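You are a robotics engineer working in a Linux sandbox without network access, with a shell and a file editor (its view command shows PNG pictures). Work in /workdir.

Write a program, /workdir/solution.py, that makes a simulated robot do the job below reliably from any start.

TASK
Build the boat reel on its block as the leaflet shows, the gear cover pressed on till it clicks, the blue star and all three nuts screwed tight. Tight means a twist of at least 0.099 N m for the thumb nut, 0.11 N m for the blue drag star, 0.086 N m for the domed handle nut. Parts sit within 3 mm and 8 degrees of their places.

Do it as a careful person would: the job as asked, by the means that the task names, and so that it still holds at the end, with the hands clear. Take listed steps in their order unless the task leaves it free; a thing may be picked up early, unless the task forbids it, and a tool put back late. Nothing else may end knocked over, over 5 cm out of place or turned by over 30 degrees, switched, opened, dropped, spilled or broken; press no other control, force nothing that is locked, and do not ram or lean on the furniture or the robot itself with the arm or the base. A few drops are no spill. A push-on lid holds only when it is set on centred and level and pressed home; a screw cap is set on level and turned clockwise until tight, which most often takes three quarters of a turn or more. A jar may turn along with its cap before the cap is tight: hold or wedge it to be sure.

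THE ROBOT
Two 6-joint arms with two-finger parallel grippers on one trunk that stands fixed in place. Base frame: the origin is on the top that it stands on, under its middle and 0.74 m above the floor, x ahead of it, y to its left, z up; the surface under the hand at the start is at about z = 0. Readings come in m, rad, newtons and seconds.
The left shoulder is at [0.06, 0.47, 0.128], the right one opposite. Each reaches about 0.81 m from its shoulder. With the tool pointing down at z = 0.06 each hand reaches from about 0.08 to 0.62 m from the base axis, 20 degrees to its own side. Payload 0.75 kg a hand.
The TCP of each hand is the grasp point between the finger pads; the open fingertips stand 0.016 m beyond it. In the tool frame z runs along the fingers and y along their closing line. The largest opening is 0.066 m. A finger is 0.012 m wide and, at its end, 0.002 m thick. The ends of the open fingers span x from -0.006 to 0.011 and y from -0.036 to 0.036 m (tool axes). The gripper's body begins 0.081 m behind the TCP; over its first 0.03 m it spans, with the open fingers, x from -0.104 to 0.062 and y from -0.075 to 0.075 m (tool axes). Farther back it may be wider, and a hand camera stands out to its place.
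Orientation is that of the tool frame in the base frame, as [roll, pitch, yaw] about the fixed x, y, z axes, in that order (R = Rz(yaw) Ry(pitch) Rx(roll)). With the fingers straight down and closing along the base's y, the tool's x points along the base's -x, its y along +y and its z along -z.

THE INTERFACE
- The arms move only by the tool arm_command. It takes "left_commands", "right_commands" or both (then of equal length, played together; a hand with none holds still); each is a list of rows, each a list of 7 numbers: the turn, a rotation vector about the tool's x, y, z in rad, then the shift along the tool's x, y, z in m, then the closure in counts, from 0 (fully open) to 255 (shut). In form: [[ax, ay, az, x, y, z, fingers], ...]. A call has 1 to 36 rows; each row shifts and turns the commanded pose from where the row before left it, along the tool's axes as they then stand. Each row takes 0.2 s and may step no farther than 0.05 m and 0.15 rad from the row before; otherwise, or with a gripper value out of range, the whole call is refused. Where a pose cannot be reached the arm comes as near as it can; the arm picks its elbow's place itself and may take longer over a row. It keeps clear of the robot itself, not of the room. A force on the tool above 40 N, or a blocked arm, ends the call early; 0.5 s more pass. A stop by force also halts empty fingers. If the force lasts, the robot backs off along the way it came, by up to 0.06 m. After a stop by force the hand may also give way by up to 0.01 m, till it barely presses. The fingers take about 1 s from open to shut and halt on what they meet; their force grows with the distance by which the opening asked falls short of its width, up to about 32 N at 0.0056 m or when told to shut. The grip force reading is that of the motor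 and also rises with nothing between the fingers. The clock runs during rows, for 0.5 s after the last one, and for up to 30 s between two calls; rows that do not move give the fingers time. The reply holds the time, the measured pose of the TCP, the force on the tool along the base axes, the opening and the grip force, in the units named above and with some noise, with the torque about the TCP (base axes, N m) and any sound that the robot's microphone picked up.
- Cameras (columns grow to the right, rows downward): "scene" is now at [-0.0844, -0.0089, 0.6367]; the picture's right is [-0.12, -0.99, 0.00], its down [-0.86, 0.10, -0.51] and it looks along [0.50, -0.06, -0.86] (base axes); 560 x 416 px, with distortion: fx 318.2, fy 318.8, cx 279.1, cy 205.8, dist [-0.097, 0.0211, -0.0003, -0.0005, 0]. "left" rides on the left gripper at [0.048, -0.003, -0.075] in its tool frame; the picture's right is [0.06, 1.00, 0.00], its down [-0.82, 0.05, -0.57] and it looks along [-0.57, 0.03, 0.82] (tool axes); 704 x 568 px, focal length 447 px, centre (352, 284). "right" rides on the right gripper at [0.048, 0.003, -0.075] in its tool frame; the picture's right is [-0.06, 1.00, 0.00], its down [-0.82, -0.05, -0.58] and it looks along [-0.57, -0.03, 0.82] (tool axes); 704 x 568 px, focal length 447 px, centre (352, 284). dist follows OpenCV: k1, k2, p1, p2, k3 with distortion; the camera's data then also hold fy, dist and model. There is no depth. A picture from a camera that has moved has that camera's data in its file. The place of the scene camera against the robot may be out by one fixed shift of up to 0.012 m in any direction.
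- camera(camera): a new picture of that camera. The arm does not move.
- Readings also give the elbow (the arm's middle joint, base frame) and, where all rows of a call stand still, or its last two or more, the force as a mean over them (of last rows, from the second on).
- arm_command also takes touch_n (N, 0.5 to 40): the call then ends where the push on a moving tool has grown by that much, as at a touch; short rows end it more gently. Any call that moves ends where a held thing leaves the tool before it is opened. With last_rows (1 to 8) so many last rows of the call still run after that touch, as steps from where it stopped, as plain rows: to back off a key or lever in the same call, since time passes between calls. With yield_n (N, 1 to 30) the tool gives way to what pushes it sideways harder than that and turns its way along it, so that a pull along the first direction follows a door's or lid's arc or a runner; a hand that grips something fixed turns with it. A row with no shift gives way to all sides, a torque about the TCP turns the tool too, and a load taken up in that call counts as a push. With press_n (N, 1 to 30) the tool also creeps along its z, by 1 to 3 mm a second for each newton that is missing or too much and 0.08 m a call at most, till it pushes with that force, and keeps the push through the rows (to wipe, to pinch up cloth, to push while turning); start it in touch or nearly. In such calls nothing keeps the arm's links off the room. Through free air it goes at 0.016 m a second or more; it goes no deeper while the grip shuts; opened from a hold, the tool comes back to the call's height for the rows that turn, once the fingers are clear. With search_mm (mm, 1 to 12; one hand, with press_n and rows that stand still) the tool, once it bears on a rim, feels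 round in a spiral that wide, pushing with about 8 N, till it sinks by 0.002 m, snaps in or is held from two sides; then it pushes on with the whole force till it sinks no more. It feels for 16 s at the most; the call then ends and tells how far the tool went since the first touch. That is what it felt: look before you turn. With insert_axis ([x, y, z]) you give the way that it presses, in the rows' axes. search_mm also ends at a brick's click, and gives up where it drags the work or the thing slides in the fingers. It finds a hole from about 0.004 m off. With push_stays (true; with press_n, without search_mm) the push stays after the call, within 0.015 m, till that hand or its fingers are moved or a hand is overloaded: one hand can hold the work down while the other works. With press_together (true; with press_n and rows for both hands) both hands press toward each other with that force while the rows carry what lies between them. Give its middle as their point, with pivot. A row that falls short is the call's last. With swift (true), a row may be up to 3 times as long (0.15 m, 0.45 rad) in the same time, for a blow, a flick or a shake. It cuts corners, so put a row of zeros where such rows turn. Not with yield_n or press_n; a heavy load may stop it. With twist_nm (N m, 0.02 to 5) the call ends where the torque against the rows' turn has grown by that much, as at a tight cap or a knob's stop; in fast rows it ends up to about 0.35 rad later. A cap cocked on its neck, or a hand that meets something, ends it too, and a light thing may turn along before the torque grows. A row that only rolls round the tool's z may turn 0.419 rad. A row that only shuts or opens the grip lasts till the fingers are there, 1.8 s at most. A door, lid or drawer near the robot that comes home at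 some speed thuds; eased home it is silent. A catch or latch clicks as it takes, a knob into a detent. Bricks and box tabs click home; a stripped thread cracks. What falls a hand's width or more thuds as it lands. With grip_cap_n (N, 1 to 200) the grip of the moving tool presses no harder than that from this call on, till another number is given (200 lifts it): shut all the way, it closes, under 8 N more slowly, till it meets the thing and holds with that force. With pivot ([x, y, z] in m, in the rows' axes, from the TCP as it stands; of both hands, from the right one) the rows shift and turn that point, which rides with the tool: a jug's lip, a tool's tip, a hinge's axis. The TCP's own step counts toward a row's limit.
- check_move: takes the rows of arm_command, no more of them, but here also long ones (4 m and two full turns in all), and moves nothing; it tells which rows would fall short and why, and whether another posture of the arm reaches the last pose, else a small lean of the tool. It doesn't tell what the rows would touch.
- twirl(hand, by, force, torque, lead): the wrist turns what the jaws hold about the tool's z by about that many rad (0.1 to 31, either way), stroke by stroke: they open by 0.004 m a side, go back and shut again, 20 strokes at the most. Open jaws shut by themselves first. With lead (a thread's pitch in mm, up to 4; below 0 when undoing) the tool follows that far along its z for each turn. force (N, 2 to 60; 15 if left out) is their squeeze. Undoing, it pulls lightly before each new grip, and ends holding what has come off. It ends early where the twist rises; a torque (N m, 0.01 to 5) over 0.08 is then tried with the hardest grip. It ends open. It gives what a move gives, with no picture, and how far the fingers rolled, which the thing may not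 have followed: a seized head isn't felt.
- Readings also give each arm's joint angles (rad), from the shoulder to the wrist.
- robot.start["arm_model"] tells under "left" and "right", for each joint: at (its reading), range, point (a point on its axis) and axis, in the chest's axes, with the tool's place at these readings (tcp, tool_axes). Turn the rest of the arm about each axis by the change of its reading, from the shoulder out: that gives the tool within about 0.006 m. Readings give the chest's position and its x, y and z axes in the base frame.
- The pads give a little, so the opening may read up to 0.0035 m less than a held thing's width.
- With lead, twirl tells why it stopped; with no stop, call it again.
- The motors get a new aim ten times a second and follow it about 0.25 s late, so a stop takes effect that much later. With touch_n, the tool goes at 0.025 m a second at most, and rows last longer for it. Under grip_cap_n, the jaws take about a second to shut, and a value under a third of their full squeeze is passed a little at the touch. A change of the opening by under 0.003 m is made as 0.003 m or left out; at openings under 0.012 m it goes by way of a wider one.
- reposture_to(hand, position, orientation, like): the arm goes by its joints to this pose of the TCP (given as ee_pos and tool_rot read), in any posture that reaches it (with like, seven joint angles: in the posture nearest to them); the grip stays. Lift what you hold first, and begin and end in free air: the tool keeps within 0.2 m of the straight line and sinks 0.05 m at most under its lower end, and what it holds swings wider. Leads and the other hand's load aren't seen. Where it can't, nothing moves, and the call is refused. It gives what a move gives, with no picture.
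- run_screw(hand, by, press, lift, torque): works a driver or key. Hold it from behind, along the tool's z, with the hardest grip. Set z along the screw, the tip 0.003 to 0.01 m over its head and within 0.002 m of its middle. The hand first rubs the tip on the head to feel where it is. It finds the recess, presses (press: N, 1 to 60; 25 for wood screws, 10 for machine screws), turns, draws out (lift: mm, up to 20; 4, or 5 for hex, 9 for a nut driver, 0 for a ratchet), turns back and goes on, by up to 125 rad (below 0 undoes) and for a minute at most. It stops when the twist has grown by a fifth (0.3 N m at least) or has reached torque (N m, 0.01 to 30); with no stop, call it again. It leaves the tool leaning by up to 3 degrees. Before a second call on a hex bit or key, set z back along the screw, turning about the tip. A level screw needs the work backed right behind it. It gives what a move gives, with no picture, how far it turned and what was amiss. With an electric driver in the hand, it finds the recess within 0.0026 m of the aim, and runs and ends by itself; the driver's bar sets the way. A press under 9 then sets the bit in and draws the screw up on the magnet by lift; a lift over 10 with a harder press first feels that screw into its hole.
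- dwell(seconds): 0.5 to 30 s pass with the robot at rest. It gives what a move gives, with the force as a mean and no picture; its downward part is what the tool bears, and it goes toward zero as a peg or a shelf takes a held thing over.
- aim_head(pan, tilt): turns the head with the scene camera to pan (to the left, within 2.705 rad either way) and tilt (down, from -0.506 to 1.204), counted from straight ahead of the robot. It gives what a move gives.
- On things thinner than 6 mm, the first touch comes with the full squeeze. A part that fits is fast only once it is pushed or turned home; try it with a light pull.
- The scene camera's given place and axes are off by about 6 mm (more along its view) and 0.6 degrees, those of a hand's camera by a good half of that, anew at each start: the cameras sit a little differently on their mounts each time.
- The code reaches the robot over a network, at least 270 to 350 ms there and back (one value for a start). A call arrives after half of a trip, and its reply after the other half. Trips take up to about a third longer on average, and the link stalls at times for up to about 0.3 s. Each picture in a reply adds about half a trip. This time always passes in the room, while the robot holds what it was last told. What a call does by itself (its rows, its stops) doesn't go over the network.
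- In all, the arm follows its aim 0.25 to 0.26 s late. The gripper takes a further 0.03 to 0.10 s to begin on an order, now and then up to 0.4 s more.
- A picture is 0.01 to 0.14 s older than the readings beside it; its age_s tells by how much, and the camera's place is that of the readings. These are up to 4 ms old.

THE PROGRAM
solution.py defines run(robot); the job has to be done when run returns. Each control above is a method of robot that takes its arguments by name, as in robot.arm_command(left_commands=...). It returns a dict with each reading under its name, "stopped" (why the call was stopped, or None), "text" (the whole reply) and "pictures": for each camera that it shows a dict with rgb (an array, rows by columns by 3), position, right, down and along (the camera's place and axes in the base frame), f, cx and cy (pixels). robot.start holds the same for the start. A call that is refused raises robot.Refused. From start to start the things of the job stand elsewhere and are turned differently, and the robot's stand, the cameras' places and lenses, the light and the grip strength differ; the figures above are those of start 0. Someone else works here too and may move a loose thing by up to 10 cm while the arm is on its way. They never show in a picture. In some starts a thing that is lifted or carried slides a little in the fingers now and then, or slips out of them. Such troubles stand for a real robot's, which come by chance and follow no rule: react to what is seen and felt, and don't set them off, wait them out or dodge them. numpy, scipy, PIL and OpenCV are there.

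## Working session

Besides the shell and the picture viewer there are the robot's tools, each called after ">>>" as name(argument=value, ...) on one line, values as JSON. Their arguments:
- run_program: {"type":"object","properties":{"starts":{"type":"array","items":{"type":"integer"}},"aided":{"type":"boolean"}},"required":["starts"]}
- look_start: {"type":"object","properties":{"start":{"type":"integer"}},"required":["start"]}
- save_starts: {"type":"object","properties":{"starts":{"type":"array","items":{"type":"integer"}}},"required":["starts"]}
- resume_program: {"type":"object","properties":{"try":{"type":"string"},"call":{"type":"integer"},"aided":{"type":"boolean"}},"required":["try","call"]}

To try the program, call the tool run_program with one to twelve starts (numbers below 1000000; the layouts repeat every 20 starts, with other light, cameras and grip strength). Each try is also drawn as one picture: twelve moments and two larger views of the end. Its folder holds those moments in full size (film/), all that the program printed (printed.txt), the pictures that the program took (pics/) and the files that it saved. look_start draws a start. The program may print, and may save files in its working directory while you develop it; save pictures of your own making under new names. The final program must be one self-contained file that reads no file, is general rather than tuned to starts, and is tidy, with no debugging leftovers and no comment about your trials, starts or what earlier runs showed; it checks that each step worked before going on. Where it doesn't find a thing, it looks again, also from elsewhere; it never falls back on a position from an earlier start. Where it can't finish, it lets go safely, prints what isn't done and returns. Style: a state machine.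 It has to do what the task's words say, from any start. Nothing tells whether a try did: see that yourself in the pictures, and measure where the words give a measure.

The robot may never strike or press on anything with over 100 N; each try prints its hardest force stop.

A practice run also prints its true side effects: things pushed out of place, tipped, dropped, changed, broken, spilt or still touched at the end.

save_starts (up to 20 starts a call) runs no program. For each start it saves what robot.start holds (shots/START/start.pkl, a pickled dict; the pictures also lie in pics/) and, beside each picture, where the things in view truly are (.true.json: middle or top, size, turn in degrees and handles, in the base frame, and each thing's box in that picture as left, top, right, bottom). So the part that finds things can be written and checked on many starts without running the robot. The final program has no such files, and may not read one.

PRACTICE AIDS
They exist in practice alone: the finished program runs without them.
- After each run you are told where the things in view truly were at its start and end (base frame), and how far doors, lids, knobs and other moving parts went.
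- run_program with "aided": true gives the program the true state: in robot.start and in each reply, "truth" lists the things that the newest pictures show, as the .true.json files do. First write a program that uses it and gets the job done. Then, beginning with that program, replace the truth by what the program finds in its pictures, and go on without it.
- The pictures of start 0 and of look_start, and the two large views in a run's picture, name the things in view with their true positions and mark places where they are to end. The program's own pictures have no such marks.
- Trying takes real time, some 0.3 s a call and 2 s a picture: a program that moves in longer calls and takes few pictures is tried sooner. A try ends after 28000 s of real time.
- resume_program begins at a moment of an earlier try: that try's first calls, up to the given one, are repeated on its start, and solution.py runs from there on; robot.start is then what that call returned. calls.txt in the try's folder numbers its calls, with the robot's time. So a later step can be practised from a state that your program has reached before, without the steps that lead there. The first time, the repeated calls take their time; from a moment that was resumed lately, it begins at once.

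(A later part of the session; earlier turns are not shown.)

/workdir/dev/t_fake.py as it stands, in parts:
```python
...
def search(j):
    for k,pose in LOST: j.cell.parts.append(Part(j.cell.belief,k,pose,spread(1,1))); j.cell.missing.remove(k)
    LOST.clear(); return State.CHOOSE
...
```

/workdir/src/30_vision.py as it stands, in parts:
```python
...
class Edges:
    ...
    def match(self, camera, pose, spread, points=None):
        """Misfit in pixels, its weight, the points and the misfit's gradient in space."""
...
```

View /workdir/pics/m.png

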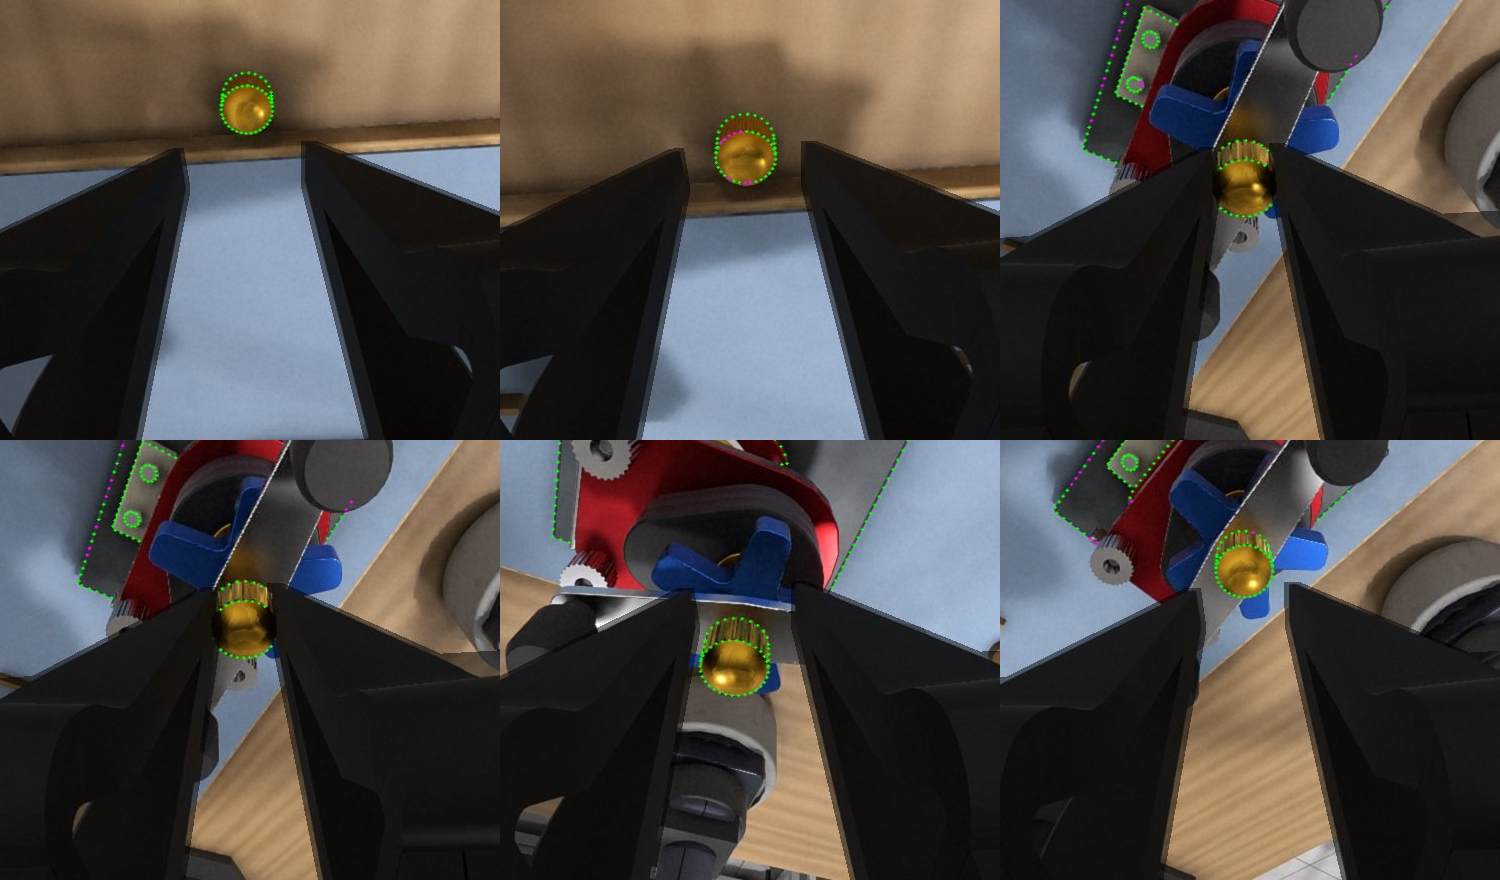

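```bash
cd /workdir; grep -n -B6 -A3 "look 222" runs/032_start26/log.txt | cut -c1-220; echo; awk '/^FIT crank/{f=1} f' runs/032_start39/log.txt | cut -c1-190 | grep -v "reach\|pick r\|pick l\|close"| head -60
```

```text
533-  centre 9.2: t=1868 gap 14.6 Mz -0.01 Fz 1 part [-0.3 -0.1  8.4] tilt 0.7 yaw -0.0 tip [ 0.3  0.1 11.5] lean 2 roll -0.72 
534-  lower 3.5: t=1871 gap 14.6 Mz -0.02 Fz -2 part [0.1 0.1 6.3] tilt 0.3 yaw -0.0 tip [0.7 0.2 9.4] lean 2 roll -0.72 
535-    look 221 press r: arm [-0.1 -0.  -0. ] held domed_nut [ 0.1  0.  -0.7  0.2 -0.1 -0. ] sup 0.94/22 frame 0.83/83 
536-  press 6.0: t=1889 gap 13.9 Mz 0.03 Fz 15 part [ 0.7 -0.4  5. ] tilt 1.1 yaw 0.9 tip [ 1.4 -0.2  7.3] lean 3 roll -0.74 
537-  lower 5.0: t=1889 gap 13.9 Mz 0.03 Fz 15 part [ 0.7 -0.4  5. ] tilt 1.1 yaw 0.9 tip [ 1.4 -0.2  7.3] lean 3 roll -0.74 
538-SCREW domed nut right t=1889 call 801 cpu 107 real 2336
539:    look 222 _regrip r: arm [0.2 0.1 0. ] free domed_nut [-0.1 -0.4  0.4 -1.   1.5  0. ] sup 0.95/43 frame 0.96/94 ABSENT ['crank 0.39/29']
540-  close : t=1903 gap 13.9 Mz 0.01 Fz 0 part [ 0.4 -0.1  5.4] tilt 1.7 yaw 0.9 tip [ 0.1 -1.5  7.9] lean 5 roll -2.20 
541-  _stroke 111.8: t=1916 gap 13.9 Mz 0.01 Fz 0 part [ 0.4 -0.1  4.6] tilt 1.7 yaw 80.9 tip [ 2.  -0.5  7.8] lean 4 roll 2.69 
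542-    look 223 _regrip r: arm [-0.  -0.  -0.2] free domed_nut [-0.  -0.2  0.4 -0.1 -0.5 -0. ] sup 0.94/42 frame 0.96/65 ABSENT ['crank 0.35/44']

FIT crank right t=1949 call 849 cpu 115 real 2491
    look 233 centre r: arm [-0.  -0.1  0.1] held crank [-0.1 -0.   0.1  0.  -0.1 -0. ] sup 0.71/76 frame 0.82/93 
  centre 12.5: t=1951 gap 15.9 Mz -0.02 Fz -3 part [-0.   0.4 12. ] tilt 0.4 yaw -0.1 tip [-0.   1.9 10. ] lean 7 roll 2.64 
  lower 5.5: t=1955 gap 15.9 Mz 0.02 Fz 2 part [0.3 0.8 4.7] tilt 0.3 yaw -0.2 tip [0.3 2.3 2.8] lean 7 roll 2.64 
  lower 2.0: t=1957 gap 15.9 Mz 0.04 Fz 4 part [0.3 0.1 2.2] tilt 0.2 yaw 0.2 tip [0.3 1.6 0.2] lean 7 roll 2.63 
CHECK crank right t=1957 call 853 cpu 115 real 2504
    look 234 leave_seated r: arm [-0.2 -0.1  0.3] free crank [-0.2 -0.5 -0.1  1.9 -0.4 -0.2] sup 0.82/83 frame 0.86/99 
  leave_seated : t=1962 gap 31.9 Mz -0.01 Fz -7 part [ 0.2  0.5 -0.1] tilt 2.0 yaw -0.0 tip [-0.2  2.5 30.2] lean 7 roll 2.63 
CHOOSE domed nut t=1962 call 856 cpu 116 real 2511
PICK domed nut right t=1962 call 856 cpu 116 real 2511 cost 1.4 from [ -56. -140.   14.] tilt 1
  pick : t=1988 gap 14.0 Mz -0.05 Fz -7 part [ -56.  -139.1   39.9] tilt 0.9 yaw -135.4 tip [ -55.9 -139.3   40.5] lean 2 roll -2.95 
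CARRY domed nut right t=1988 call 868 cpu 117 real 2544
    look 240 carry r: arm [-0.1 -0.2 -0. ] held domed_nut [ 0.2 -0.   0.1  0.6  0.9  0. ] sup 0.91/24 frame 0.85/95 
    look 241 carry r: arm [-0.1 -0.2  0. ] held domed_nut [ 0.  -0.   0.   0.1  0.3 -0. ] sup 0.92/24 frame 0.87/96 
  carry 9.2: t=2004 gap 14.0 Mz 0.01 Fz 2 part [ 0.4  1.2 11.5] tilt 0.5 yaw -0.1 tip [ 0.7  1.4 12.3] lean 2 roll 2.67 
FIT domed nut right t=2004 call 873 cpu 118 real 2563
    look 242 centre r: arm [-0.2  0.   0.1] held domed_nut [ 0.   0.  -0.   0.   0.2  0. ] sup 0.92/24 frame 0.84/94 
    look 243 centre r: arm [ 0.1  0.1 -0. ] held domed_nut [ 0.   0.   0.   0.   0.1 -0. ] sup 0.93/24 frame 0.86/96 
  centre 9.2: t=2018 gap 14.0 Mz 0.04 Fz -1 part [-0.2  0.4  9.7] tilt 0.8 yaw -0.1 tip [ 0.2  0.5 10.5] lean 2 roll 2.67 
  lower 3.5: t=2022 gap 14.0 Mz 0.04 Fz 8 part [-0.1 -0.5  4.7] tilt 0.5 yaw 0.0 tip [ 0.2 -0.3  5.5] lean 2 roll 2.68 
  lower 5.0: t=2022 gap 14.0 Mz 0.04 Fz 8 part [-0.1 -0.5  4.7] tilt 0.5 yaw 0.0 tip [ 0.2 -0.3  5.5] lean 2 roll 2.68 
SCREW domed nut right t=2022 call 884 cpu 119 real 2593
    look 244 _regrip r: arm [ 0.  -0.1 -0. ] free domed_nut [-0.   0.   0.1 -0.1  0.4  0.1] sup 0.88/44 frame 0.94/78 ABSENT ['crank 0.40/32']
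  _stroke 111.8: t=2048 gap 13.9 Mz 0.06 Fz -1 part [-0.1 -0.5  4. ] tilt 0.9 yaw 79.4 tip [-0.7 -0.1  6.7] lean 1 roll 2.70 
    look 245 _regrip r: arm [ 0.1 -0.1 -0.1] free domed_nut [-0.  -0.   0.1 -0.5  0.1  0.4] sup 0.89/43 frame 0.94/69 ABSENT ['crank 0.28/41']
  _stroke 111.8: t=2074 gap 14.0 Mz 0.05 Fz 3 part [-0.1 -0.5  3.4] tilt 1.1 yaw 159.4 tip [1.3 0.  6.2] lean 1 roll 2.70 
    look 246 _regrip r: arm [-0.1  0.   0. ] free domed_nut [ 0.1 -0.   0.1  0.2 -0.3 -0.2] sup 0.88/43 frame 0.93/70 ABSENT ['crank 0.30/41']
  _stroke 111.8: t=2094 gap 14.0 Mz 0.01 Fz 0 part [-0.1 -0.4  2.7] tilt 0.7 yaw -121.1 tip [0.8 0.1 5.3] lean 1 roll 2.69 
    look 247 _regrip r: arm [ 0.  -0.2 -0. ] free domed_nut [ 0.1  0.  -0.  -0.2 -0.5  0.2] sup 0.90/43 frame 0.94/70 ABSENT ['crank 0.27/40']
  _stroke 111.8: t=2113 gap 13.9 Mz 0.05 Fz -1 part [-0.1 -0.3  1.9] tilt 0.5 yaw -41.3 tip [-0.1 -0.1  4.1] lean 1 roll 2.69 
    look 248 _regrip r: arm [ 0.3 -0.  -0. ] free domed_nut [-0.1  0.   0.3  0.1  0.2 -0.4] sup 0.90/43 frame 0.96/77 ABSENT ['crank 0.33/35']
  _stroke 111.8: t=2135 gap 13.9 Mz 0.06 Fz 1 part [-0.1 -0.4  1.5] tilt 0.6 yaw 38.3 tip [ 0.3 -0.2  5.1] lean 1 roll 2.68 
    look 249 _regrip r: arm [0.3 0.1 0. ] free domed_nut [-0.1 -0.1  0.3  0.1  0.4  0.1] sup 0.92/43 frame 0.94/73 ABSENT ['crank 0.24/37']
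  _stroke 111.8: t=2153 gap 13.9 Mz 0.01 Fz 2 part [-0.  -0.5  1. ] tilt 0.9 yaw 118.6 tip [-0.2  0.1  4.5] lean 2 roll 2.68 
    look 250 _regrip r: arm [ 0.1 -0.1 -0. ] free domed_nut [-0.  -0.   0.2 -0.4  0.2  0.6] sup 0.92/43 frame 0.94/74 ABSENT ['crank 0.27/36']
  _stroke 111.8: t=2172 gap 13.9 Mz 0.06 Fz -1 part [ 0.  -0.6  0.4] tilt 1.3 yaw -161.0 tip [-0.3  0.1  3.6] lean 1 roll 2.69 
    look 251 _regrip r: arm [ 0.2  0.  -0.1] free domed_nut [ 0.  -0.1  0.1 -0.3 -0.1  0.2] sup 0.90/37 frame 0.94/72 ABSENT ['crank 0.38/35']
  _stroke 111.8: t=2192 gap 14.0 Mz 0.09 Fz 3 part [ 0.1 -0.6  0. ] tilt 1.4 yaw -80.9 tip [ 0.3 -0.3  2.7] lean 1 roll 2.69 
    look 252 _regrip r: arm [ 0.3 -0.  -0.1] free domed_nut [-0.1  0.1  0.   0.2  0.4 -0.9] sup 0.94/33 frame 0.93/77 ABSENT ['crank 0.40/32']
  _stroke 111.8: t=2206 gap 14.0 Mz -0.04 Fz -1 part [ 0.  -0.7  0. ] tilt 1.6 yaw -116.9 tip [-0.  -0.   2.5] lean 1 roll -1.59 stopped in row 5 (right hand): the torque grew by the amount 
    look 253 _regrip r: arm [ 0.2 -0.  -0.1] free domed_nut [-0.   0.1  0.2  0.7  0.1 -3.4] sup 0.85/39 frame 0.81/98 ABSENT ['crank 0.20/43']
  _stroke 111.8: t=2215 gap 14.0 Mz -0.11 Fz -1 part [-0.  -0.7  0.1] tilt 1.6 yaw -123.6 tip [-1.5 -2.4  2.1] lean 1 roll -1.53 stopped in row 3 (right hand): the torque grew by the amount 
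    look 254 _regrip r: arm [-0.1 -0.  -0. ] free domed_nut [ 0.   0.1 -0.   0.1  0.1  1.7] sup 0.91/37 frame 0.77/93 ABSENT ['crank 0.20/47']
  _stroke 180.6: t=2221 gap 14.2 Mz -0.05 Fz 0 part [-0.1 -0.6  0.1] tilt 1.7 yaw -125.8 tip [-1.6 -2.7  2.3] lean 1 roll -1.46 stopped in row 3 (right hand): the torque grew by the amount a
    look 255 _regrip r: arm [-0.1  0.1  0.1] free domed_nut [ 0.   0.1 -0.1  0.3  0.1 -0.9] sup 0.86/39 frame 0.80/89 ABSENT ['crank 0.20/48']
  _stroke 180.6: t=2230 gap 14.2 Mz 0.00 Fz -3 part [-0.2 -0.6  0. ] tilt 1.8 yaw -127.8 tip [-1.3 -1.5  1. ] lean 1 roll -1.44 stopped in row 3 (right hand): the torque grew by the amount a
CHECK domed nut right t=2230 call 966 cpu 129 real 3067
    look 256 leave_seated r: arm [ 0. -0. -0.] free domed_nut [-0.1  0.2 -0.1  0.2 -0.1 -0. ] sup 0.97/31 frame 0.79/90 ABSENT ['crank 0.23/60']
  leave_seated : t=2234 gap 21.2 Mz -0.04 Fz -6 part [-0.2 -0.1 -0.1] tilt 0.2 yaw -127.8 tip [-0.6 -1.3 30.2] lean 1 roll -1.45 
CHOOSE  t=2234 call 969 cpu 129 real 3076
FINISH  t=2234 call 969 cpu 129 real 3076
The reel is built.
```

```bash
cd /workdir; cat dev/lib.py dev/replay.py dev/job.py tools/rec.py; ls runs/032_start39/*.pkl | tr '\n' ' '; python tools/rec.py 032_start39 878:892
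```

```text
"""Loads the parts of the program into one namespace for offline work."""
import glob,os,json,pickle,sys
for _f in sorted(glob.glob('/workdir/src/*.py')): exec(compile(open(_f).read(),_f,'exec'))
from PIL import Image
np.set_printoptions(precision=2,suppress=True,linewidth=220,legacy="1.25")
def loadpic(png):
    d=json.load(open(png[:-4]+'.json')); d['rgb']=np.array(Image.open(png).convert('RGB')); return d
def draw(view,edges,scale=2,crop=None,spread=1.0):
    im=np.clip(view.rgb,0,255).astype(np.uint8).copy(); im[~view.free]//=2
    x0,y0,x1,y1=crop or (0,0,view.width,view.height)
    im=cv2.resize(im[y0:y1,x0:x1],None,fx=scale,fy=scale,interpolation=cv2.INTER_CUBIC)
    for e in edges:
        if not len(e.points): continue
        m,w,world,_=e.match(view.pose,e.body.pose,spread)
        px=view.project(world)[0]
        for p,ww in zip(px,w/np.maximum(e.weights,1e-6)):
            c=((p-[x0,y0]+0.5)*scale-0.5)*16
            cv2.circle(im,(int(c[0]),int(c[1])),16,(0,255,0) if ww>0.5 else (255,0,255),-1,cv2.LINE_AA,4)
    return im
def tile(ims,cols,out='/workdir/pics/m.png'):
    h=max(i.shape[0] for i in ims);w=max(i.shape[1] for i in ims)
    W=np.zeros((h*((len(ims)+cols-1)//cols),w*cols,3),np.uint8)
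    for k,i in enumerate(ims): W[k//cols*h:k//cols*h+i.shape[0],k%cols*w:k%cols*w+i.shape[1]]=i
    Image.fromarray(W).save(out)
def label(im,t): cv2.putText(im,str(t),(3,14),cv2.FONT_HERSHEY_SIMPLEX,0.5,(255,255,0),1,cv2.LINE_AA); return im
def ortho(view,pose,x0,x1,y0,y1,z,s=6,grid=10,gamma=0.7):
    """Top view in a part's axes (mm): picture right = -y, up = +x."""
    Y,X=np.meshgrid(np.arange(y1,y0,-1/s),np.arange(x1,x0,-1/s))
    P=pose(np.stack([X,Y,np.full_like(X,z)],-1)*MM)
    im=view.sample(view.project(P)[0]); im=(255*(np.clip(im,0,255)/255)**gamma).astype(np.uint8).copy()
    for x in range(int(np.ceil(x0/grid))*grid,int(x1)+1,grid):
        cv2.putText(im,str(x),(0,int((x1-x)*s)+3),0,0.35,(255,255,0))
        for y in range(int(np.ceil(y0/grid))*grid,int(y1)+1,grid): cv2.circle(im,(int(round((y1-y)*s)),int(round((x1-x)*s))),1,(0,255,0),-1)
    for y in range(int(np.ceil(y0/grid))*grid,int(y1)+1,grid): cv2.putText(im,str(y),(int((y1-y)*s)-8,im.shape[0]-3),0,0.35,(255,255,0))
    return im
def plot(series,title='',w=560,h=260,lines=False):
    """series: list of (x,y[,colour])"""
    im=np.full((h,w,3),255,np.uint8); X=np.concatenate([s[0] for s in series]);Y=np.concatenate([s[1] for s in series])
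    x0,x1,y0,y1=X.min(),X.max()+1e-9,Y.min(),Y.max()+1e-9
    fx=lambda x:int(40+(x-x0)/(x1-x0)*(w-50)); fy=lambda y:int(h-18-(y-y0)/(y1-y0)*(h-30))
    def ticks(a,b):
        s=10**np.floor(np.log10((b-a)/3)); s*=[1,2,5,10][np.searchsorted([1.5,3,7],(b-a)/5/s)]; return np.arange(np.ceil(a/s)*s,b,s)
    for t in ticks(x0,x1): cv2.line(im,(fx(t),0),(fx(t),h-16),(220,)*3); cv2.putText(im,'%g'%round(t,6),(fx(t)-8,h-4),0,.35,(0,0,0))
    for t in ticks(y0,y1): cv2.line(im,(36,fy(t)),(w,fy(t)),(220,)*3); cv2.putText(im,'%g'%round(t,6),(2,fy(t)+3),0,.35,(0,0,0))
    for k,s in enumerate(series):
        c=[(200,0,0),(0,0,220),(0,150,0),(200,120,0),(150,0,150),(0,150,150)][k%6]; P=[(fx(a),fy(b)) for a,b in zip(s[0],s[1])]
        for p in P: cv2.circle(im,p,2,c,-1)
        if lines: cv2.polylines(im,[np.array(P)],False,c,1,cv2.LINE_AA)
    cv2.putText(im,title,(44,12),0,.45,(0,0,0)); return im
import sys,time,os; sys.path.insert(0,'/workdir/dev')
import lib, harness
from lib import *
os.makedirs('/workdir/ck/rp',exist_ok=True); os.chdir('/workdir/ck/rp')
exec(open('/workdir/dev/x3.py').read(),lib.__dict__); exec(open('/workdir/dev/job.py').read(),lib.__dict__)
def replay(run):
    try: lib.job(harness.Replay(glob.glob(f'/workdir/runs/{run}')[0]+'/rec.pkl'))
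    except harness.End: pass
def job(robot):
    try: run(robot)
    except Exception:
        import traceback; traceback.print_exc()
import sys,glob; sys.path.insert(0,'/workdir/dev'); import harness,numpy as np
d=sorted(glob.glob(f'/workdir/runs/{sys.argv[1]}*'))[-1]; L=list(harness.records(d+'/rec.pkl'))
for n in eval('list(range(len(L)))['+sys.argv[2]+']'):
    name,kw,r=L[n]; s='left' if 'left_commands' in kw or kw.get('hand')=='left' or kw.get('camera')=='left' else 'right'
    rows=kw.get(s+'_commands',[]); print(n,name,s,len(rows),{k:v for k,v in kw.items() if 'commands' not in k and k not in('hand','camera','like','position','orientation')},r.get('t'),r.get(s+'_ee_pos'),r.get(s+'_finger_gap'),r.get(s+'_ft_force'),r.get('stopped') or '',*[l for l in r.get('text','').split('\n') if 'sound' in l])
runs/032_start39/ck113.pkl runs/032_start39/ck119.pkl runs/032_start39/ck132.pkl runs/032_start39/ck139.pkl runs/032_start39/ck174.pkl runs/032_start39/ck277.pkl runs/032_start39/ck299.pkl runs/032_start39/ck304.pkl runs/032_start39/ck310.pkl runs/032_start39/ck334.pkl runs/032_start39/ck354.pkl runs/032_start39/ck41.pkl runs/032_start39/ck452.pkl runs/032_start39/ck487.pkl runs/032_start39/ck527.pkl runs/032_start39/ck574.pkl runs/032_start39/ck580.pkl runs/032_start39/ck613.pkl runs/032_start39/ck644.pkl runs/032_start39/ck671.pkl runs/032_start39/ck698.pkl runs/032_start39/ck727.pkl runs/032_start39/ck734.pkl runs/032_start39/ck78.pkl runs/032_start39/ck832.pkl runs/032_start39/ck856.pkl runs/032_start39/ck969.pkl runs/032_start39/rec.pkl 878 camera right 0 {} None None None None 
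879 arm_command right 4 {} 2013.6 [0.2796, -0.0251, 0.169] 0.014 [-2.3, -6.6, -4.4] 
880 arm_command right 4 {} 2015.2 [0.2798, -0.0247, 0.1691] 0.014 [-3.6, -6.3, -0.1] 
881 arm_command right 4 {} 2016.8 [0.2804, -0.0247, 0.1692] 0.014 [-3.3, -8.2, -2.4] 
882 arm_command right 4 {} 2018.5 [0.2805, -0.0247, 0.169] 0.014 [-3.3, -6.1, -1.3] 
883 camera right 0 {} None None None None 
884 arm_command right 10 {} 2022.2 [0.2796, -0.0247, 0.164] 0.014 [3.8, 4.8, 8.5] 
885 arm_command right 1 {} 2023.8 [0.2795, -0.0248, 0.1641] 0.025 [-2.3, -4.8, -1.9] 
886 arm_command right 14 {} 2027.4 [0.2797, -0.0259, 0.1586] 0.025 [-3.6, -7.3, -3.1] 
887 camera right 0 {} None None None None 
888 arm_command right 6 {} 2030.4 [0.2791, -0.0237, 0.1661] 0.025 [-7.4, -14.0, -3.8] 
889 arm_command right 4 {} 2032.0 [0.2797, -0.0256, 0.1662] 0.025 [-1.9, -3.0, -3.4] 
890 arm_command right 4 {} 2033.6 [0.2794, -0.0238, 0.1655] 0.025 [-5.0, -8.7, -2.0] 
891 arm_command right 3 {} 2035.2 [0.2799, -0.0239, 0.1656] 0.0142 [1.9, 1.5, 4.9] 
```

```bash
cd /workdir; ls runs/032_start39 | grep -v "^L\|^ck"; awk '/^PICK drag star/{f=1} f' runs/032_start28/log.txt | cut -c1-200 | grep -v "reach\|pick r\|pick l"| head -64
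```

```text
calls.txt
film
film.png
log.txt
pics
printed.txt
rec.pkl
solution.py
PICK drag star right t=1699 call 709 cpu 125 real 2021 cost 2.0 from [-100. -195.   21.] tilt 0
  close : t=1719 gap 41.7 Mz 0.00 Fz 3 part [-100.1 -195.3   20.6] tilt 0.1 yaw 144.0 tip [ -96.3 -192.    19.6] lean 3 roll 1.81 
  pick : t=1722 gap 41.6 Mz -0.07 Fz -8 part [ -99.2 -193.    46.6] tilt 1.8 yaw 141.5 tip [ -95.6 -190.1   45.4] lean 3 roll 1.82 
CARRY drag star right t=1722 call 721 cpu 126 real 2042
    look 215 carry r: arm [ 0.2 -0.2  0.3] held drag_star [ 0.2  0.1 -0.1 -0.9  1.9 -0.1] sup 0.80/88 frame 0.76/60 
    look 216 carry r: arm [-0.2 -0.2  0.1] held drag_star [ 0.  -0.   0.   0.   0.2  0. ] sup 0.77/88 frame 0.79/50 
  carry 25.0: t=1737 gap 41.6 Mz 0.00 Fz 5 part [-0.8  0.3 25.3] tilt 0.1 yaw 0.1 tip [-2.1 -4.  24. ] lean 1 roll -2.70 
FIT drag star right t=1737 call 726 cpu 127 real 2056
    look 217 centre r: arm [-0.3  0.1 -0.1] held drag_star [ 0.  -0.   0.  -0.   0.1  0. ] sup 0.79/89 frame 0.80/51 
  centre 25.0: t=1743 gap 41.5 Mz -0.05 Fz -4 part [-0.1  0.1 24.8] tilt 0.2 yaw 0.0 tip [-1.4 -4.2 23.5] lean 1 roll -2.70 
  lower 18.0: t=1747 gap 41.5 Mz 0.03 Fz 4 part [ 0.2 -0.2 16.3] tilt 0.0 yaw -0.2 tip [-1.2 -4.6 15.1] lean 1 roll -2.70 
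  lower 7.5: t=1750 gap 41.5 Mz 0.06 Fz 6 part [-0.1  0.1  7.4] tilt 0.1 yaw -0.2 tip [-1.5 -4.2  6.1] lean 1 roll -2.70 
  lower 7.0: t=1750 gap 41.5 Mz 0.06 Fz 6 part [-0.1  0.1  7.4] tilt 0.1 yaw -0.2 tip [-1.5 -4.2  6.1] lean 1 roll -2.70 
SCREW drag star right t=1750 call 732 cpu 127 real 2068
  _stroke 165.0: t=1754 gap 41.4 Mz 0.02 Fz -5 part [-0.1  0.1  7.1] tilt 0.1 yaw -99.1 tip [-3.7  2.9  5.8] lean 2 roll -0.95 
    look 218 _regrip r: arm [ 0.3 -0.2  0.1] free drag_star [ 0.1  0.  -0.3 -0.   0.4 -0.6] sup 0.90/102 frame 0.68/52 
  close : t=1766 gap 42.3 Mz -0.02 Fz 0 part [-0.   0.   6.8] tilt 0.4 yaw -99.7 tip [-0.7  4.   5.1] lean 1 roll -2.80 
  _stroke 143.0: t=1776 gap 41.4 Mz 0.02 Fz -6 part [-0.   0.   6.1] tilt 0.4 yaw -20.5 tip [-4.3 -0.2  4.5] lean 1 roll 2.10 
    look 219 _regrip r: arm [0.2 0.1 0.2] free drag_star [ 0.1  0.   0.  -0.1  0.   5.2] sup 0.89/103 frame 0.68/51 
  close : t=1788 gap 41.1 Mz 0.02 Fz -0 part [0.  0.  6.1] tilt 0.4 yaw -15.3 tip [-1.4  4.7  6.4] lean 1 roll -2.93 
  _stroke 143.0: t=1798 gap 40.8 Mz -0.01 Fz -1 part [0.  0.  5.3] tilt 0.4 yaw 63.9 tip [-4.4 -0.1  5.3] lean 1 roll 1.97 
    look 220 _regrip r: arm [ 0.1 -0.2 -0.1] free drag_star [-0.2  0.1 -0.3  0.1  0.1  1.2] sup 0.91/103 frame 0.93/97 
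  close : t=1811 gap 41.2 Mz -0.02 Fz 0 part [-0.1  0.2  5. ] tilt 0.5 yaw 65.1 tip [2.8 3.8 4.4] lean 1 roll -1.89 
  _stroke 143.0: t=1820 gap 41.1 Mz 0.02 Fz 1 part [-0.1  0.2  4.2] tilt 0.5 yaw 161.2 tip [-3.9  2.2  4.2] lean 1 roll 2.72 
    look 221 _regrip r: arm [ 0.2 -0.2 -0. ] free drag_star [-0.  -0.  -0.1  0.1 -0.4  3.2] sup 0.92/103 frame 0.81/65 
  close : t=1832 gap 41.0 Mz -0.03 Fz -1 part [-0.1  0.2  4.1] tilt 0.1 yaw 164.4 tip [2.2 4.2 4.3] lean 1 roll -2.33 
  _stroke 143.0: t=1844 gap 40.9 Mz 0.03 Fz -0 part [-0.1  0.2  3.4] tilt 0.1 yaw -116.4 tip [-3.5  3.2  4. ] lean 1 roll 2.58 
    look 222 _regrip r: arm [-0.2 -0.3  0. ] free drag_star [ 0.  -0.1  0.1  0.1 -0.   4.6] sup 0.92/102 frame 0.78/66 
  close : t=1856 gap 41.3 Mz 0.00 Fz 5 part [-0.2  0.1  3.4] tilt 0.2 yaw -111.9 tip [0.4 4.8 2.9] lean 1 roll -2.51 
  _stroke 143.0: t=1866 gap 41.1 Mz 0.00 Fz 0 part [-0.2  0.1  2.7] tilt 0.2 yaw -32.6 tip [-4.1  1.7  2.4] lean 1 roll 2.40 
    look 223 _regrip r: arm [ 0.1 -0.3  0.1] free drag_star [ 0.1 -0.1  0.   0.4 -0.   1.6] sup 0.92/104 frame 0.73/63 
  close : t=1878 gap 41.3 Mz -0.02 Fz 0 part [-0.2  0.   2.7] tilt 0.6 yaw -31.1 tip [-0.4  4.6  2.6] lean 1 roll -2.71 
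  _stroke 143.0: t=1887 gap 41.0 Mz 0.04 Fz 1 part [-0.2  0.   1.9] tilt 0.6 yaw 47.9 tip [-4.2  1.   1.8] lean 1 roll 2.19 
    look 224 _regrip r: arm [ 0.2 -0.2  0.3] free drag_star [ 0.1  0.1  0.3 -0.3  0.   4.8] sup 0.92/102 frame 0.71/51 
  close : t=1899 gap 41.4 Mz 0.04 Fz -1 part [-0.   0.   2.2] tilt 0.3 yaw 52.7 tip [-1.8  4.5  1.6] lean 1 roll -2.86 
  _stroke 143.0: t=1909 gap 41.2 Mz -0.02 Fz 0 part [-0.   0.   1.4] tilt 0.3 yaw 131.5 tip [-4.5 -0.8  0.8] lean 1 roll 2.04 
    look 225 _regrip r: arm [ 0.2 -0.1  0.4] free drag_star [ 0.  -0.   0.1  0.1 -0.1 -1. ] sup 0.90/100 frame 0.61/59 
  close : t=1921 gap 41.4 Mz 0.01 Fz 4 part [-0.1 -0.   1.5] tilt 0.4 yaw 130.5 tip [-2.5  4.2  0.9] lean 1 roll -3.06 
  _stroke 143.0: t=1926 gap 41.2 Mz -0.19 Fz 6 part [-0.1 -0.   1.2] tilt 0.4 yaw -4.8 tip [5.2 0.1 0.2] lean 1 roll -0.71 stopped in row 18 (right hand): the torque grew by the amount asked; t
    look 226 _regrip r: arm [-0.  -0.2  0.2] free drag_star [-0.   0.2 -0.2 -0.4 -0.3  4.6] sup 0.92/101 frame 0.77/77 
  close : t=1935 gap 41.4 Mz 0.37 Fz -2 part [0.1 0.2 1. ] tilt 0.2 yaw -0.2 tip [ 5.1  0.9 -0.1] lean 2 roll -0.75 
  _stroke 143.0: t=1938 gap 28.7 Mz 0.04 Fz 8 part [0.1 0.2 0.9] tilt 0.2 yaw -25.0 tip [-4.9  6.9  2. ] lean 1 roll -0.29 stopped in row 9 (right hand): the held thing left the tool; the comma
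SCREW: the stroke with the drag star was cut short
RECOVER drag star right t=1938 call 805 cpu 131 real 2399 | stopped in row 9 (right hand): the held thing left the tool; the commanded pose is now the measured one
SEARCH drag star t=1943 call 807 cpu 131 real 2404
    look 227 peek r: arm [ 0.2 -0.4  0. ]  frame 0.16/159 ABSENT ['side plate 0.11/78', 'sleeve 0.33/24', 'gear cover 0.27/98', 'thumb nut 0.37/31']
    look 228 peek r: arm [ 0.2 -0.4 -0.1]  frame 0.25/160 ABSENT ['side plate 0.16/76', 'sleeve 0.28/21', 'gear cover 0.35/97']
  note t=1958 look 228: expect drag star@[-59. -25. 133.] t3 w0.23 e-16.6 | 
  note t=1958 look 228: follow [-127.  -59.   21.]
    look 229 peek l: arm [-0.1  0.1  0.1]  frame 0.31/117 ABSENT ['side plate 0.04/17', 'spool 0.30/19']
  note t=1978 look 229: follow [-115.   95.   21.]
    look 230 peek l: arm [-0.1 -0.1  0.1]  frame 0.21/62 
  note t=1983 look 230: follow [-80. 129.  21.]
    look 231 peek l: arm [ 0.  -0.7 -0.1]  frame 0.44/152 ABSENT ['side plate 0.28/59', 'sleeve 0.35/17', 'gear cover 0.39/80', 'spool 0.34/21']
    look 232 peek r: arm [-0.2  0.1  0.1]  frame 0.37/111 ABSENT ['sleeve 0.30/18', 'gear cover 0.38/86', 'thumb nut 0.41/16']
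    look 233 peek l: arm [ 0.1 -0.6  0.4]  frame 0.32/150 ABSENT ['side plate 0.26/54', 'spool 0.13/12', 'thumb nut 0.45/30']
    look 234 peek r: arm [ 0.1 -0.6 -0.1]  frame 0.26/155 ABSENT ['leaflet 0.41/28', 'side plate 0.20/51', 'sleeve 0.33/16', 'gear cover 0.40/74']
    look 235 peek r: arm [ 0.2 -0.4  0.2]  frame 0.38/151 ABSENT ['side plate 0.44/54', 'sleeve 0.35/16', 'gear cover 0.38/78']
    look 236 peek l: arm [ 0.3 -0.6  0.1]  frame 0.23/141 ABSENT ['side plate 0.22/67', 'gear cover 0.33/106']
    look 237 peek r: arm [-0.1 -0.1  0.3]  frame 0.32/148 ABSENT ['side plate 0.34/47', 'sleeve 0.28/14', 'gear cover 0.40/66', 'thumb nut 0.27/13']
    look 238 peek l: arm [ 0.2 -0.7  0.1]  frame 0.29/138 ABSENT ['side plate 0.23/48', 'gear cover 0.42/60']
    look 239 peek l: arm [ 0.  -0.3 -0.2]  frame 0.40/166 ABSENT ['side plate 0.30/59', 'sleeve 0.36/17', 'gear cover 0.36/83', 'spool 0.44/25']
    look 240 peek l: arm [-0.  -0.1  0.4]  frame 0.25/145 ABSENT ['side plate 0.08/19', 'gear cover 0.44/8', 'spool 0.42/24']
  note t=2098 look 240: follow [-141.   59.   21.]
```

```bash
cd /workdir; cat > tools/strokes.py <<'E'
import sys,glob,re
for d in sorted(glob.glob(f'/workdir/runs/{sys.argv[1]}*')):
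    out=None; roll=None
    for l in open(d+'/log.txt'):
        m=re.match(r'(\w+) (.*?) (left|right) t=',l)
        if m and m[1]=='SCREW': out=[d.split('start')[1],m[2][:5],m[3][0]]; tot=0
        elif out and m: print(*out); out=None
        r=re.search(r'roll (-?[\d.]+)',l)
        if out and l.startswith('  _stroke'):
            tw=float(l.split()[1][:-1]); a=float(r[1])-roll; tot+=a; z=re.search(r'part \[ *\S+ +\S+ +(\S+) *\]',l)[1]
            if 'stopped' in l or a<1: out.append('%s%d:%.0f°%s'%('[%.1ft z%s] '%(tot/6.283,z) if not any('[' in o for o in out) or a>1 else '',tw,a*57.3,'!' if 'torque' in l else 'X' if 'stopped' in l else ''))
        if out and l.startswith('  close'):
            mz=float(re.search(r'Mz (\S+)',l)[1])
            if abs(mz)>.12: out.append('(Mz %.2f)'%mz)
        if r: roll=float(r[1])
E
python tools/strokes.py 032
```

```text
12 thumb l [0.1t z6.7] 148:25° [6.2t z1.1] 128:241°! 128:18°! 207:34° 207:34°
12 thumb r [6.4t z1.5] 128:62°! 128:34° 128:15°! 128:34° 128:17°! 128:3°! 207:1°! 207:34°
12 drag  r [6.1t z0.7] 143:90°! (Mz 0.31) 143:1°! (Mz 0.17) 231:2°! 231:1°!
12 domed r [0.1t z4.9] 129:35° [6.1t z0.1] 111:209°! 111:33° 111:2°! 111:1°! 180:3°! 180:34°
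20 thumb l [6.3t z1.2] 128:16°! 128:3°! 207:4°! 207:1°!
20 thumb l [6.3t z1.3] 128:17°! 128:7°! 207:34° 207:34°
21 thumb l [6.3t z1.] 128:56°! 128:34° 128:17°! 128:1°! 207:2°! 207:35°
21 thumb l [6.3t z1.2] 128:24°! 128:34° 128:2°! 128:29°! 207:3°! 207:35°
21 drag  r [6.0t z0.7] 143:136°! 143:2°! 231:3°! 231:3°!
21 domed r [6.3t z0.] 111:10°! 111:34° 111:28°! 111:1°! 180:34° 180:11°!
22 thumb l [6.2t z1.4] 128:30°! 128:3°! 207:8°! 207:2°!
22 thumb l [6.2t z1.2] 128:64°! 128:3°! 207:5°! 207:2°!
22 drag  r [4.7t z2.3] 143:56°! 143:34° [6.1t z0.9] 143:188°! 143:2°! 231:2°! 231:2°!
22 domed r [6.1t z0.] 111:248°! 111:29°! 180:4°! 180:1°!
23 thumb l [6.2t z1.1] 128:279°! 128:11°! 207:7°! 207:1°!
23 thumb l [6.3t z1.1] 128:37°! 128:5°! 207:2°! 207:2°!
23 drag  r [6.1t z0.6] 143:124°! 143:1°! 231:1°! (Mz 0.31) 231:1°!
23 domed r [6.1t z0.7] 111:92°! 111:4°! 180:3°! 180:32°
24 thumb l [6.2t z0.8] 128:80°! 128:33° 128:2°! 128:34° 128:3°! 128:1°! 207:1°! 207:1°!
24 thumb l [6.3t z0.3] 128:17°! 128:3°! 207:2°! 207:1°!
24 drag  r [6.0t z0.8] 143:128°! 143:5°! (Mz 0.13) 231:1°! 231:1°!
24 domed r [0.1t z4.8] 129:26° [6.8t z0.] 111:191°! 111:3°! 180:33° 180:7°!
26 thumb l [6.2t z0.8] 128:52°! 128:3°! 207:34° 207:33°
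26 thumb l [6.3t z0.9] 128:20°! 128:7°! 207:35° 207:9°!
26 drag  r (Mz -0.35) [6.0t z0.8] 143:223°! 143:18°!
26 drag  l [0.0t z0.9] 143:3°! 143:2°! 231:2°! 231:2°!
26 domed r [6.4t z0.1] 111:54°! 111:34° 111:19°! 111:3°! 180:34° 180:11°!
27 thumb l [6.1t z1.1] 128:269°! 128:2°! 207:7°! 207:3°!
27 thumb r [6.3t z1.3] 128:35°! 128:2°! 207:34° 207:15°!
27 drag  r [6.0t z0.6] 143:141°! 143:3°! (Mz 0.32) 231:1°! 231:1°!
27 domed r [6.3t z0.5] 111:12°! 111:4°! 180:7°! 180:3°!
28 thumb l [6.2t z1.1] 128:33°! 128:5°! 207:34° 207:19°!
28 thumb l [6.2t z1.1] 128:207°! 128:33°! 207:1°! 207:3°!
28 drag  r [6.1t z1.2] 143:135°! (Mz 0.37) 143:26°X
30 thumb l [6.2t z1.] 128:33°! 128:5°! 207:5°! 207:34°
30 thumb l [6.3t z0.8] 128:204°! 128:33°! 207:1°! 207:34°
30 drag  r [6.1t z1.2] 143:238°! (Mz 0.13) 143:2°! 231:2°! 231:1°!
30 domed l [6.2t z0.1] 111:130°! 111:5°! 180:9°! 180:5°!
39 thumb l [6.2t z1.] 128:265°! 128:1°! 207:1°! 207:1°!
39 thumb l [6.2t z0.6] 128:273°! 128:5°! 207:7°! 207:1°!
39 drag  r
39 drag  r [6.3t z0.8] 143:26°! 143:5°! 231:10°! 231:2°!
39 domed r [6.3t z0.] 111:35°! 111:3°! 180:4°! 180:1°!
5 thumb l [6.3t z1.1] 128:30°! 128:10°! 207:35° 207:14°!
5 thumb l [6.2t z1.5] 128:279°! 128:14°! 207:4°! 207:3°!
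5 drag  r (Mz -0.28) [6.4t z0.6] 143:226°! 143:2°! 231:2°! 231:2°!
5 domed r [6.1t z0.3] 111:280°! 111:6°! 180:3°! 180:3°!
```

```bash
cd /workdir; sed -n 1,75p runs/032_start22/log.txt | grep -v "^    look.* \(peek\|calibrate\|reach\)" | cut -c1-200; grep -n "black disc" runs/032_start22/log.txt | cut -c1-170 | head -40
```

```text
SET_UP spool t=0 call 0 cpu 1 real 0
SEARCH spool t=107 call 43 cpu 6 real 106
  note t=122 look 11: expect side plate@[  0. 179.  53.] t0 w0.89 e40.5 | 
  note t=122 look 11: expect main gear@[ 90. 170.  19.] t0 w0.77 e5.5 | 
  note t=122 look 11: expect black disc@[85. 85. 23.] t0 w0.79 e12.1 | 
  note t=122 look 11: expect steel disc@[85. -0. 23.] t0 w0.94 e13.5 | 
  note t=136 look 12: expect drag star@[-100. -197.   25.] t0 w0.87 e27.0 | 
  note t=136 look 12: expect crank@[  80. -150.   33.] t0 w0.63 e7.1 | 
  note t=142 look 13: follow pinion@[ 66. -69.  21.] t0 w0.64 e2.8 | pinion@[ 70. -70.  20.] t90 w0.42 e-0.3 | 
  note t=151 look 14: follow domed nut@[-168. -197.    6.] t0 w0.69 e5.6 | sleeve@[-168. -197.    8.] t1 w0.49 e1.2 | 
  note t=161 look 15: follow gear cover@[ -77. -305.   11.] t0 w0.93 e44.8 | thumb nut@[ -84. -302.    8.] t0 w0.42 e-1.2 | 
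  note t=167 look 16: follow sleeve@[  12. -262.   22.] t0 w0.81 e7.6 | thumb nut@[  12. -262.   21.] t0 w0.53 e1.6 | 
  note t=182 look 17: follow thumb nut@[133. 153.  21.] t0 w0.90 e13.1 | thumb nut@[134. 153.  22.] t179 w0.58 e4.7 | 
  note t=196 look 19: follow thumb nut@[-56. 274.  22.] t0 w0.83 e10.7 | thumb nut@[-58. 275.  21.] t90 w0.51 e1.4 | 
  note t=209 look 21: follow spool@[-177.  277.   27.] t17 w0.88 e38.7 | spool@[-177.  280.   24.] t91 w0.23 e-12.5 | 
  missing []
CHOOSE spool t=209 call 69 cpu 33 real 261
PICK spool left t=209 call 69 cpu 33 real 261 cost 3.6 from [-171.  277.    8.] tilt 17
    look 24 pick l: arm [0.2 0.  0. ] free spool [-0.1 -0.  -0.  -0.   0.  -0. ] sup 0.85/102 frame 0.00/0 
  close : t=230 gap 46.9 Mz 0.02 Fz 0 part [-171.3  276.9    7.5] tilt 17.5 yaw 175.9 tip [-186.   277.7   29. ] lean 12 roll 2.14 
    look 25 pick l: arm [-0. -0.  0.] held spool [ 0.1 -0.1 -0.1  1.   0.4 -0.6] sup 0.85/82 frame 0.00/0 
    look 26 pick l: arm [-0. -0. -0.] held spool [ 0.   0.  -0.  -0.  -0.1  0. ] sup 0.83/81 frame 0.00/0 
  pick : t=233 gap 46.9 Mz 0.10 Fz -9 part [-172.3  278.6   32.5] tilt 17.7 yaw 176.3 tip [-187.1  279.2   54. ] lean 12 roll 2.11 
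CARRY spool left t=233 call 81 cpu 34 real 284
    look 27 carry l: arm [ 0.3 -0.   0.2] held spool [ 0.2  0.1 -0.1 -0.4  0.5  0.3] sup 0.85/82 frame 0.88/36 
    look 28 carry l: arm [-0.2 -0.  -0.5] held spool [ 0.1  0.  -0.1 -0.1  0.1  0.2] sup 0.85/82 frame 0.81/49 
  carry 64.8: t=243 gap 46.9 Mz -0.03 Fz 3 part [-0.6 -0.6 66.1] tilt 0.6 yaw -0.1 tip [ 7.2 -0.7 90.9] lean 30 roll 0.08 
FIT spool left t=243 call 85 cpu 35 real 297
    look 29 centre l: arm [-0.  -0.3  0. ] held spool [ 0. -0.  0. -0. -0. -0.] sup 0.85/82 frame 0.82/52 
  centre 64.8: t=249 gap 46.9 Mz -0.03 Fz 1 part [ 0.1 -0.4 64.1] tilt 0.4 yaw -0.0 tip [ 7.9 -0.4 89. ] lean 30 roll 0.08 
  lower 57.8: t=252 gap 46.9 Mz -0.03 Fz 4 part [-0.1  0.3 57.7] tilt 0.2 yaw 0.1 tip [ 7.6  0.4 82.6] lean 30 roll 0.09 
  lower 2.0: t=257 gap 46.9 Mz -0.20 Fz 26 part [ 1.5  0.5 19.2] tilt 1.6 yaw -1.2 tip [ 8.5  0.1 44.3] lean 32 roll 0.13 
    look 30 press l: arm [-0.3  0.4 -0.4] held spool [ 2.1  0.1 -1.2  0.6  3.3 -0.1] sup 0.79/58 frame 0.84/131 
  press 6.0: t=274 gap 46.9 Mz -0.07 Fz 9 part [ 0.8  0.4 17.4] tilt 0.1 yaw -4.6 tip [ 9.4 -0.5 42.8] lean 34 roll 0.28 
FIT: the spool does not go on to its pin
RECOVER spool left t=274 call 93 cpu 36 real 342 | None
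CARRY spool left t=280 call 95 cpu 36 real 349
    look 31 carry l: arm [ 0.4  0.1 -0.4] held spool [ 0.4 -0.5 -0.5  0.9 -0.4  0.2] sup 0.81/79 frame 0.59/58 
    look 32 carry l: arm [-0.  -0.   0.1] held spool [ 0.   0.  -0.  -0.  -0.1  0.4] sup 0.81/79 frame 0.58/46 
  carry 4.0: t=288 gap 46.9 Mz -0.17 Fz 3 part [1.1 0.4 7.3] tilt 0.2 yaw -0.4 tip [10.4  0.4 32.6] lean 34 roll 1.42 
SET_DOWN spool left t=288 call 100 cpu 37 real 361
  lower -0.5: t=292 gap 46.9 Mz -0.07 Fz 5 part [1.  1.3 0.7] tilt 0.4 yaw 0.2 tip [10.3  1.3 25.9] lean 34 roll 1.42 
    look 33 set_down l: arm [-0.  -0.1 -0.1] free spool [ 1.4 -0.   1.3 -0.2  0.3  0.2] sup 0.80/74 frame 0.63/74 
  set_down : t=297 gap 63.0 Mz 0.17 Fz -6 part [ 1.   1.  -0.1] tilt 0.3 yaw 0.3 tip [12.3 -0.9 43.6] lean 33 roll 1.37 
CHOOSE spool t=297 call 104 cpu 38 real 369
PICK spool right t=297 call 104 cpu 38 real 369 cost 0.2 from [ 38. -33.  14.] tilt 0
    look 36 pick r: arm [-0.3  0.6  0.2] free spool [ 0.1 -0.   0.   0.  -0.   0.4] sup 0.85/103 frame 0.82/49 
  close : t=326 gap 48.3 Mz -0.04 Fz -0 part [ 38.7 -33.   14.1] tilt 0.2 yaw 47.0 tip [ 41.1 -29.7  36. ] lean 10 roll 0.19 
    look 37 pick r: arm [ 0.  -0.1 -0.2] held spool [-0.3  0.7 -0.6 -0.  -1.1  0. ] sup 0.91/88 frame 0.84/56 
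    look 38 pick r: arm [0.1 0.1 0.1] held spool [ 0.   0.  -0.  -0.1 -0.  -0.1] sup 0.93/88 frame 0.88/76 
16:  note t=122 look 11: expect black disc@[85. 85. 23.] t0 w0.79 e12.1 | 
232:    look 97 reach l: arm [-0.1  0.2 -0.1] free main_gear [-0. -0.  0. -0.  0.  0.] sup 0.63/37 frame 0.44/59 ABSENT ['black disc 0.41/12']
236:    look 100 pick l: arm [ 0.1  0.  -0.1] held main_gear [-0.   0.  -0.  -0.1 -0.2  0. ] sup 0.76/33 frame 0.51/37 ABSENT ['black disc 0.45/26']
269:  note t=1160 look 118: follow black disc@[-170. -204.   14.] t0 w0.15 e-9.4 | 
271:  note t=1166 look 119: follow black disc@[-169. -191.   15.] t32 w0.11 e-13.2 | 
305:  note t=1456 look 151: follow black disc@[-163. -190.   17.] t10 w0.24 e-5.5 | 
320:  missing ['black disc']
347:CHOOSE black disc t=1667 call 609 cpu 108 real 1905
348:CHOOSE: the black disc is not to be found
349:RECOVER black disc t=1667 call 609 cpu 108 real 1905
350:SEARCH black disc t=1667 call 609 cpu 108 real 1905
353:  note t=1688 look 178: follow black disc@[-163. -192.   13.] t0 w0.20 e-8.4 | 
357:  note t=1726 look 181: follow black disc@[-162. -180.   16.] t0 w0.24 e-5.6 | 
401:  note t=2120 look 222: follow black disc@[-164. -188.   15.] t0 w0.20 e-8.4 | 
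418:  note t=2263 look 238: follow black disc@[-165. -193.   21.] t28 w0.26 e-5.2 | 
422:  note t=2278 look 240: follow black disc@[-14.  46.  36.] t23 w0.20 e-4.9 | 
424:  note t=2288 look 241: follow black disc@[-134.  -69.   16.] t0 w0.07 e-6.3 | 
426:  note t=2292 look 242: follow black disc@[-135.  -31.   17.] t11 w0.05 e-7.2 | 
428:  note t=2297 look 243: follow black disc@[-76.  24. 109.] t13 w0.13 e-7.8 | 
430:  note t=2314 look 244: follow black disc@[-96. -59.  31.] t0 w0.24 e-5.6 | 
434:  note t=2326 look 246: follow black disc@[-19. -70.  31.] t24 w0.28 e-3.3 | 
440:  note t=2367 look 249: follow black disc@[-42.  32. 109.] t0 w0.20 e-6.8 | 
444:  note t=2386 look 251: follow black disc@[-62. -12. 150.] t0 w0.14 e-14.9 | 
448:  note t=2407 look 253: follow black disc@[-99. -40.  43.] t23 w0.28 e-2.7 | 
450:  note t=2412 look 254: follow black disc@[-70. -62.  94.] t0 w0.29 e-3.9 | 
452:  note t=2418 look 255: follow black disc@[-101.   -7.   42.] t41 w0.19 e-9.7 | 
454:  note t=2423 look 256: follow black disc@[-77.  29. 109.] t0 w0.22 e-9.7 | 
456:  note t=2428 look 257: follow black disc@[-104.   82.   15.] t0 w0.07 e-10.6 | 
458:  note t=2434 look 258: follow black disc@[-73.  51.  32.] t37 w0.25 e-7.2 | 
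468:  note t=2463 look 263: follow black disc@[-18.  48.  29.] t14 w0.28 e-3.4 | 
470:  note t=2467 look 264: follow black disc@[-17.  48.  72.] t0 w0.29 e-3.3 | 
472:  note t=2483 look 265: follow black disc@[-24. -60.  30.] t0 w0.17 e-1.5 | 
480:  note t=2502 look 269: follow black disc@[-97. -36.  39.] t29 w0.35 e-1.4 | 
482:  note t=2506 look 270: follow black disc@[-99.  39.  40.] t15 w0.21 e-5.0 | 
484:  note t=2512 look 271: follow black disc@[-97. -64.  30.] t12 w0.28 e-2.8 | 
490:  note t=2533 look 274: follow black disc@[-21. -63.  31.] t13 w0.21 e-8.6 | 
492:  note t=2540 look 275: follow black disc@[-95.  46.  30.] t12 w0.18 e-4.9 | 
496:  note t=2550 look 277: follow black disc@[86. -1. 28.] t27 w0.13 e-7.4 | 
500:  note t=2559 look 279: follow black disc@[-20.  -8.  40.] t0 w0.16 e-10.9 | 
504:  note t=2590 look 281: follow black disc@[-17.  48.  32.] t25 w0.23 e-4.0 | 
```

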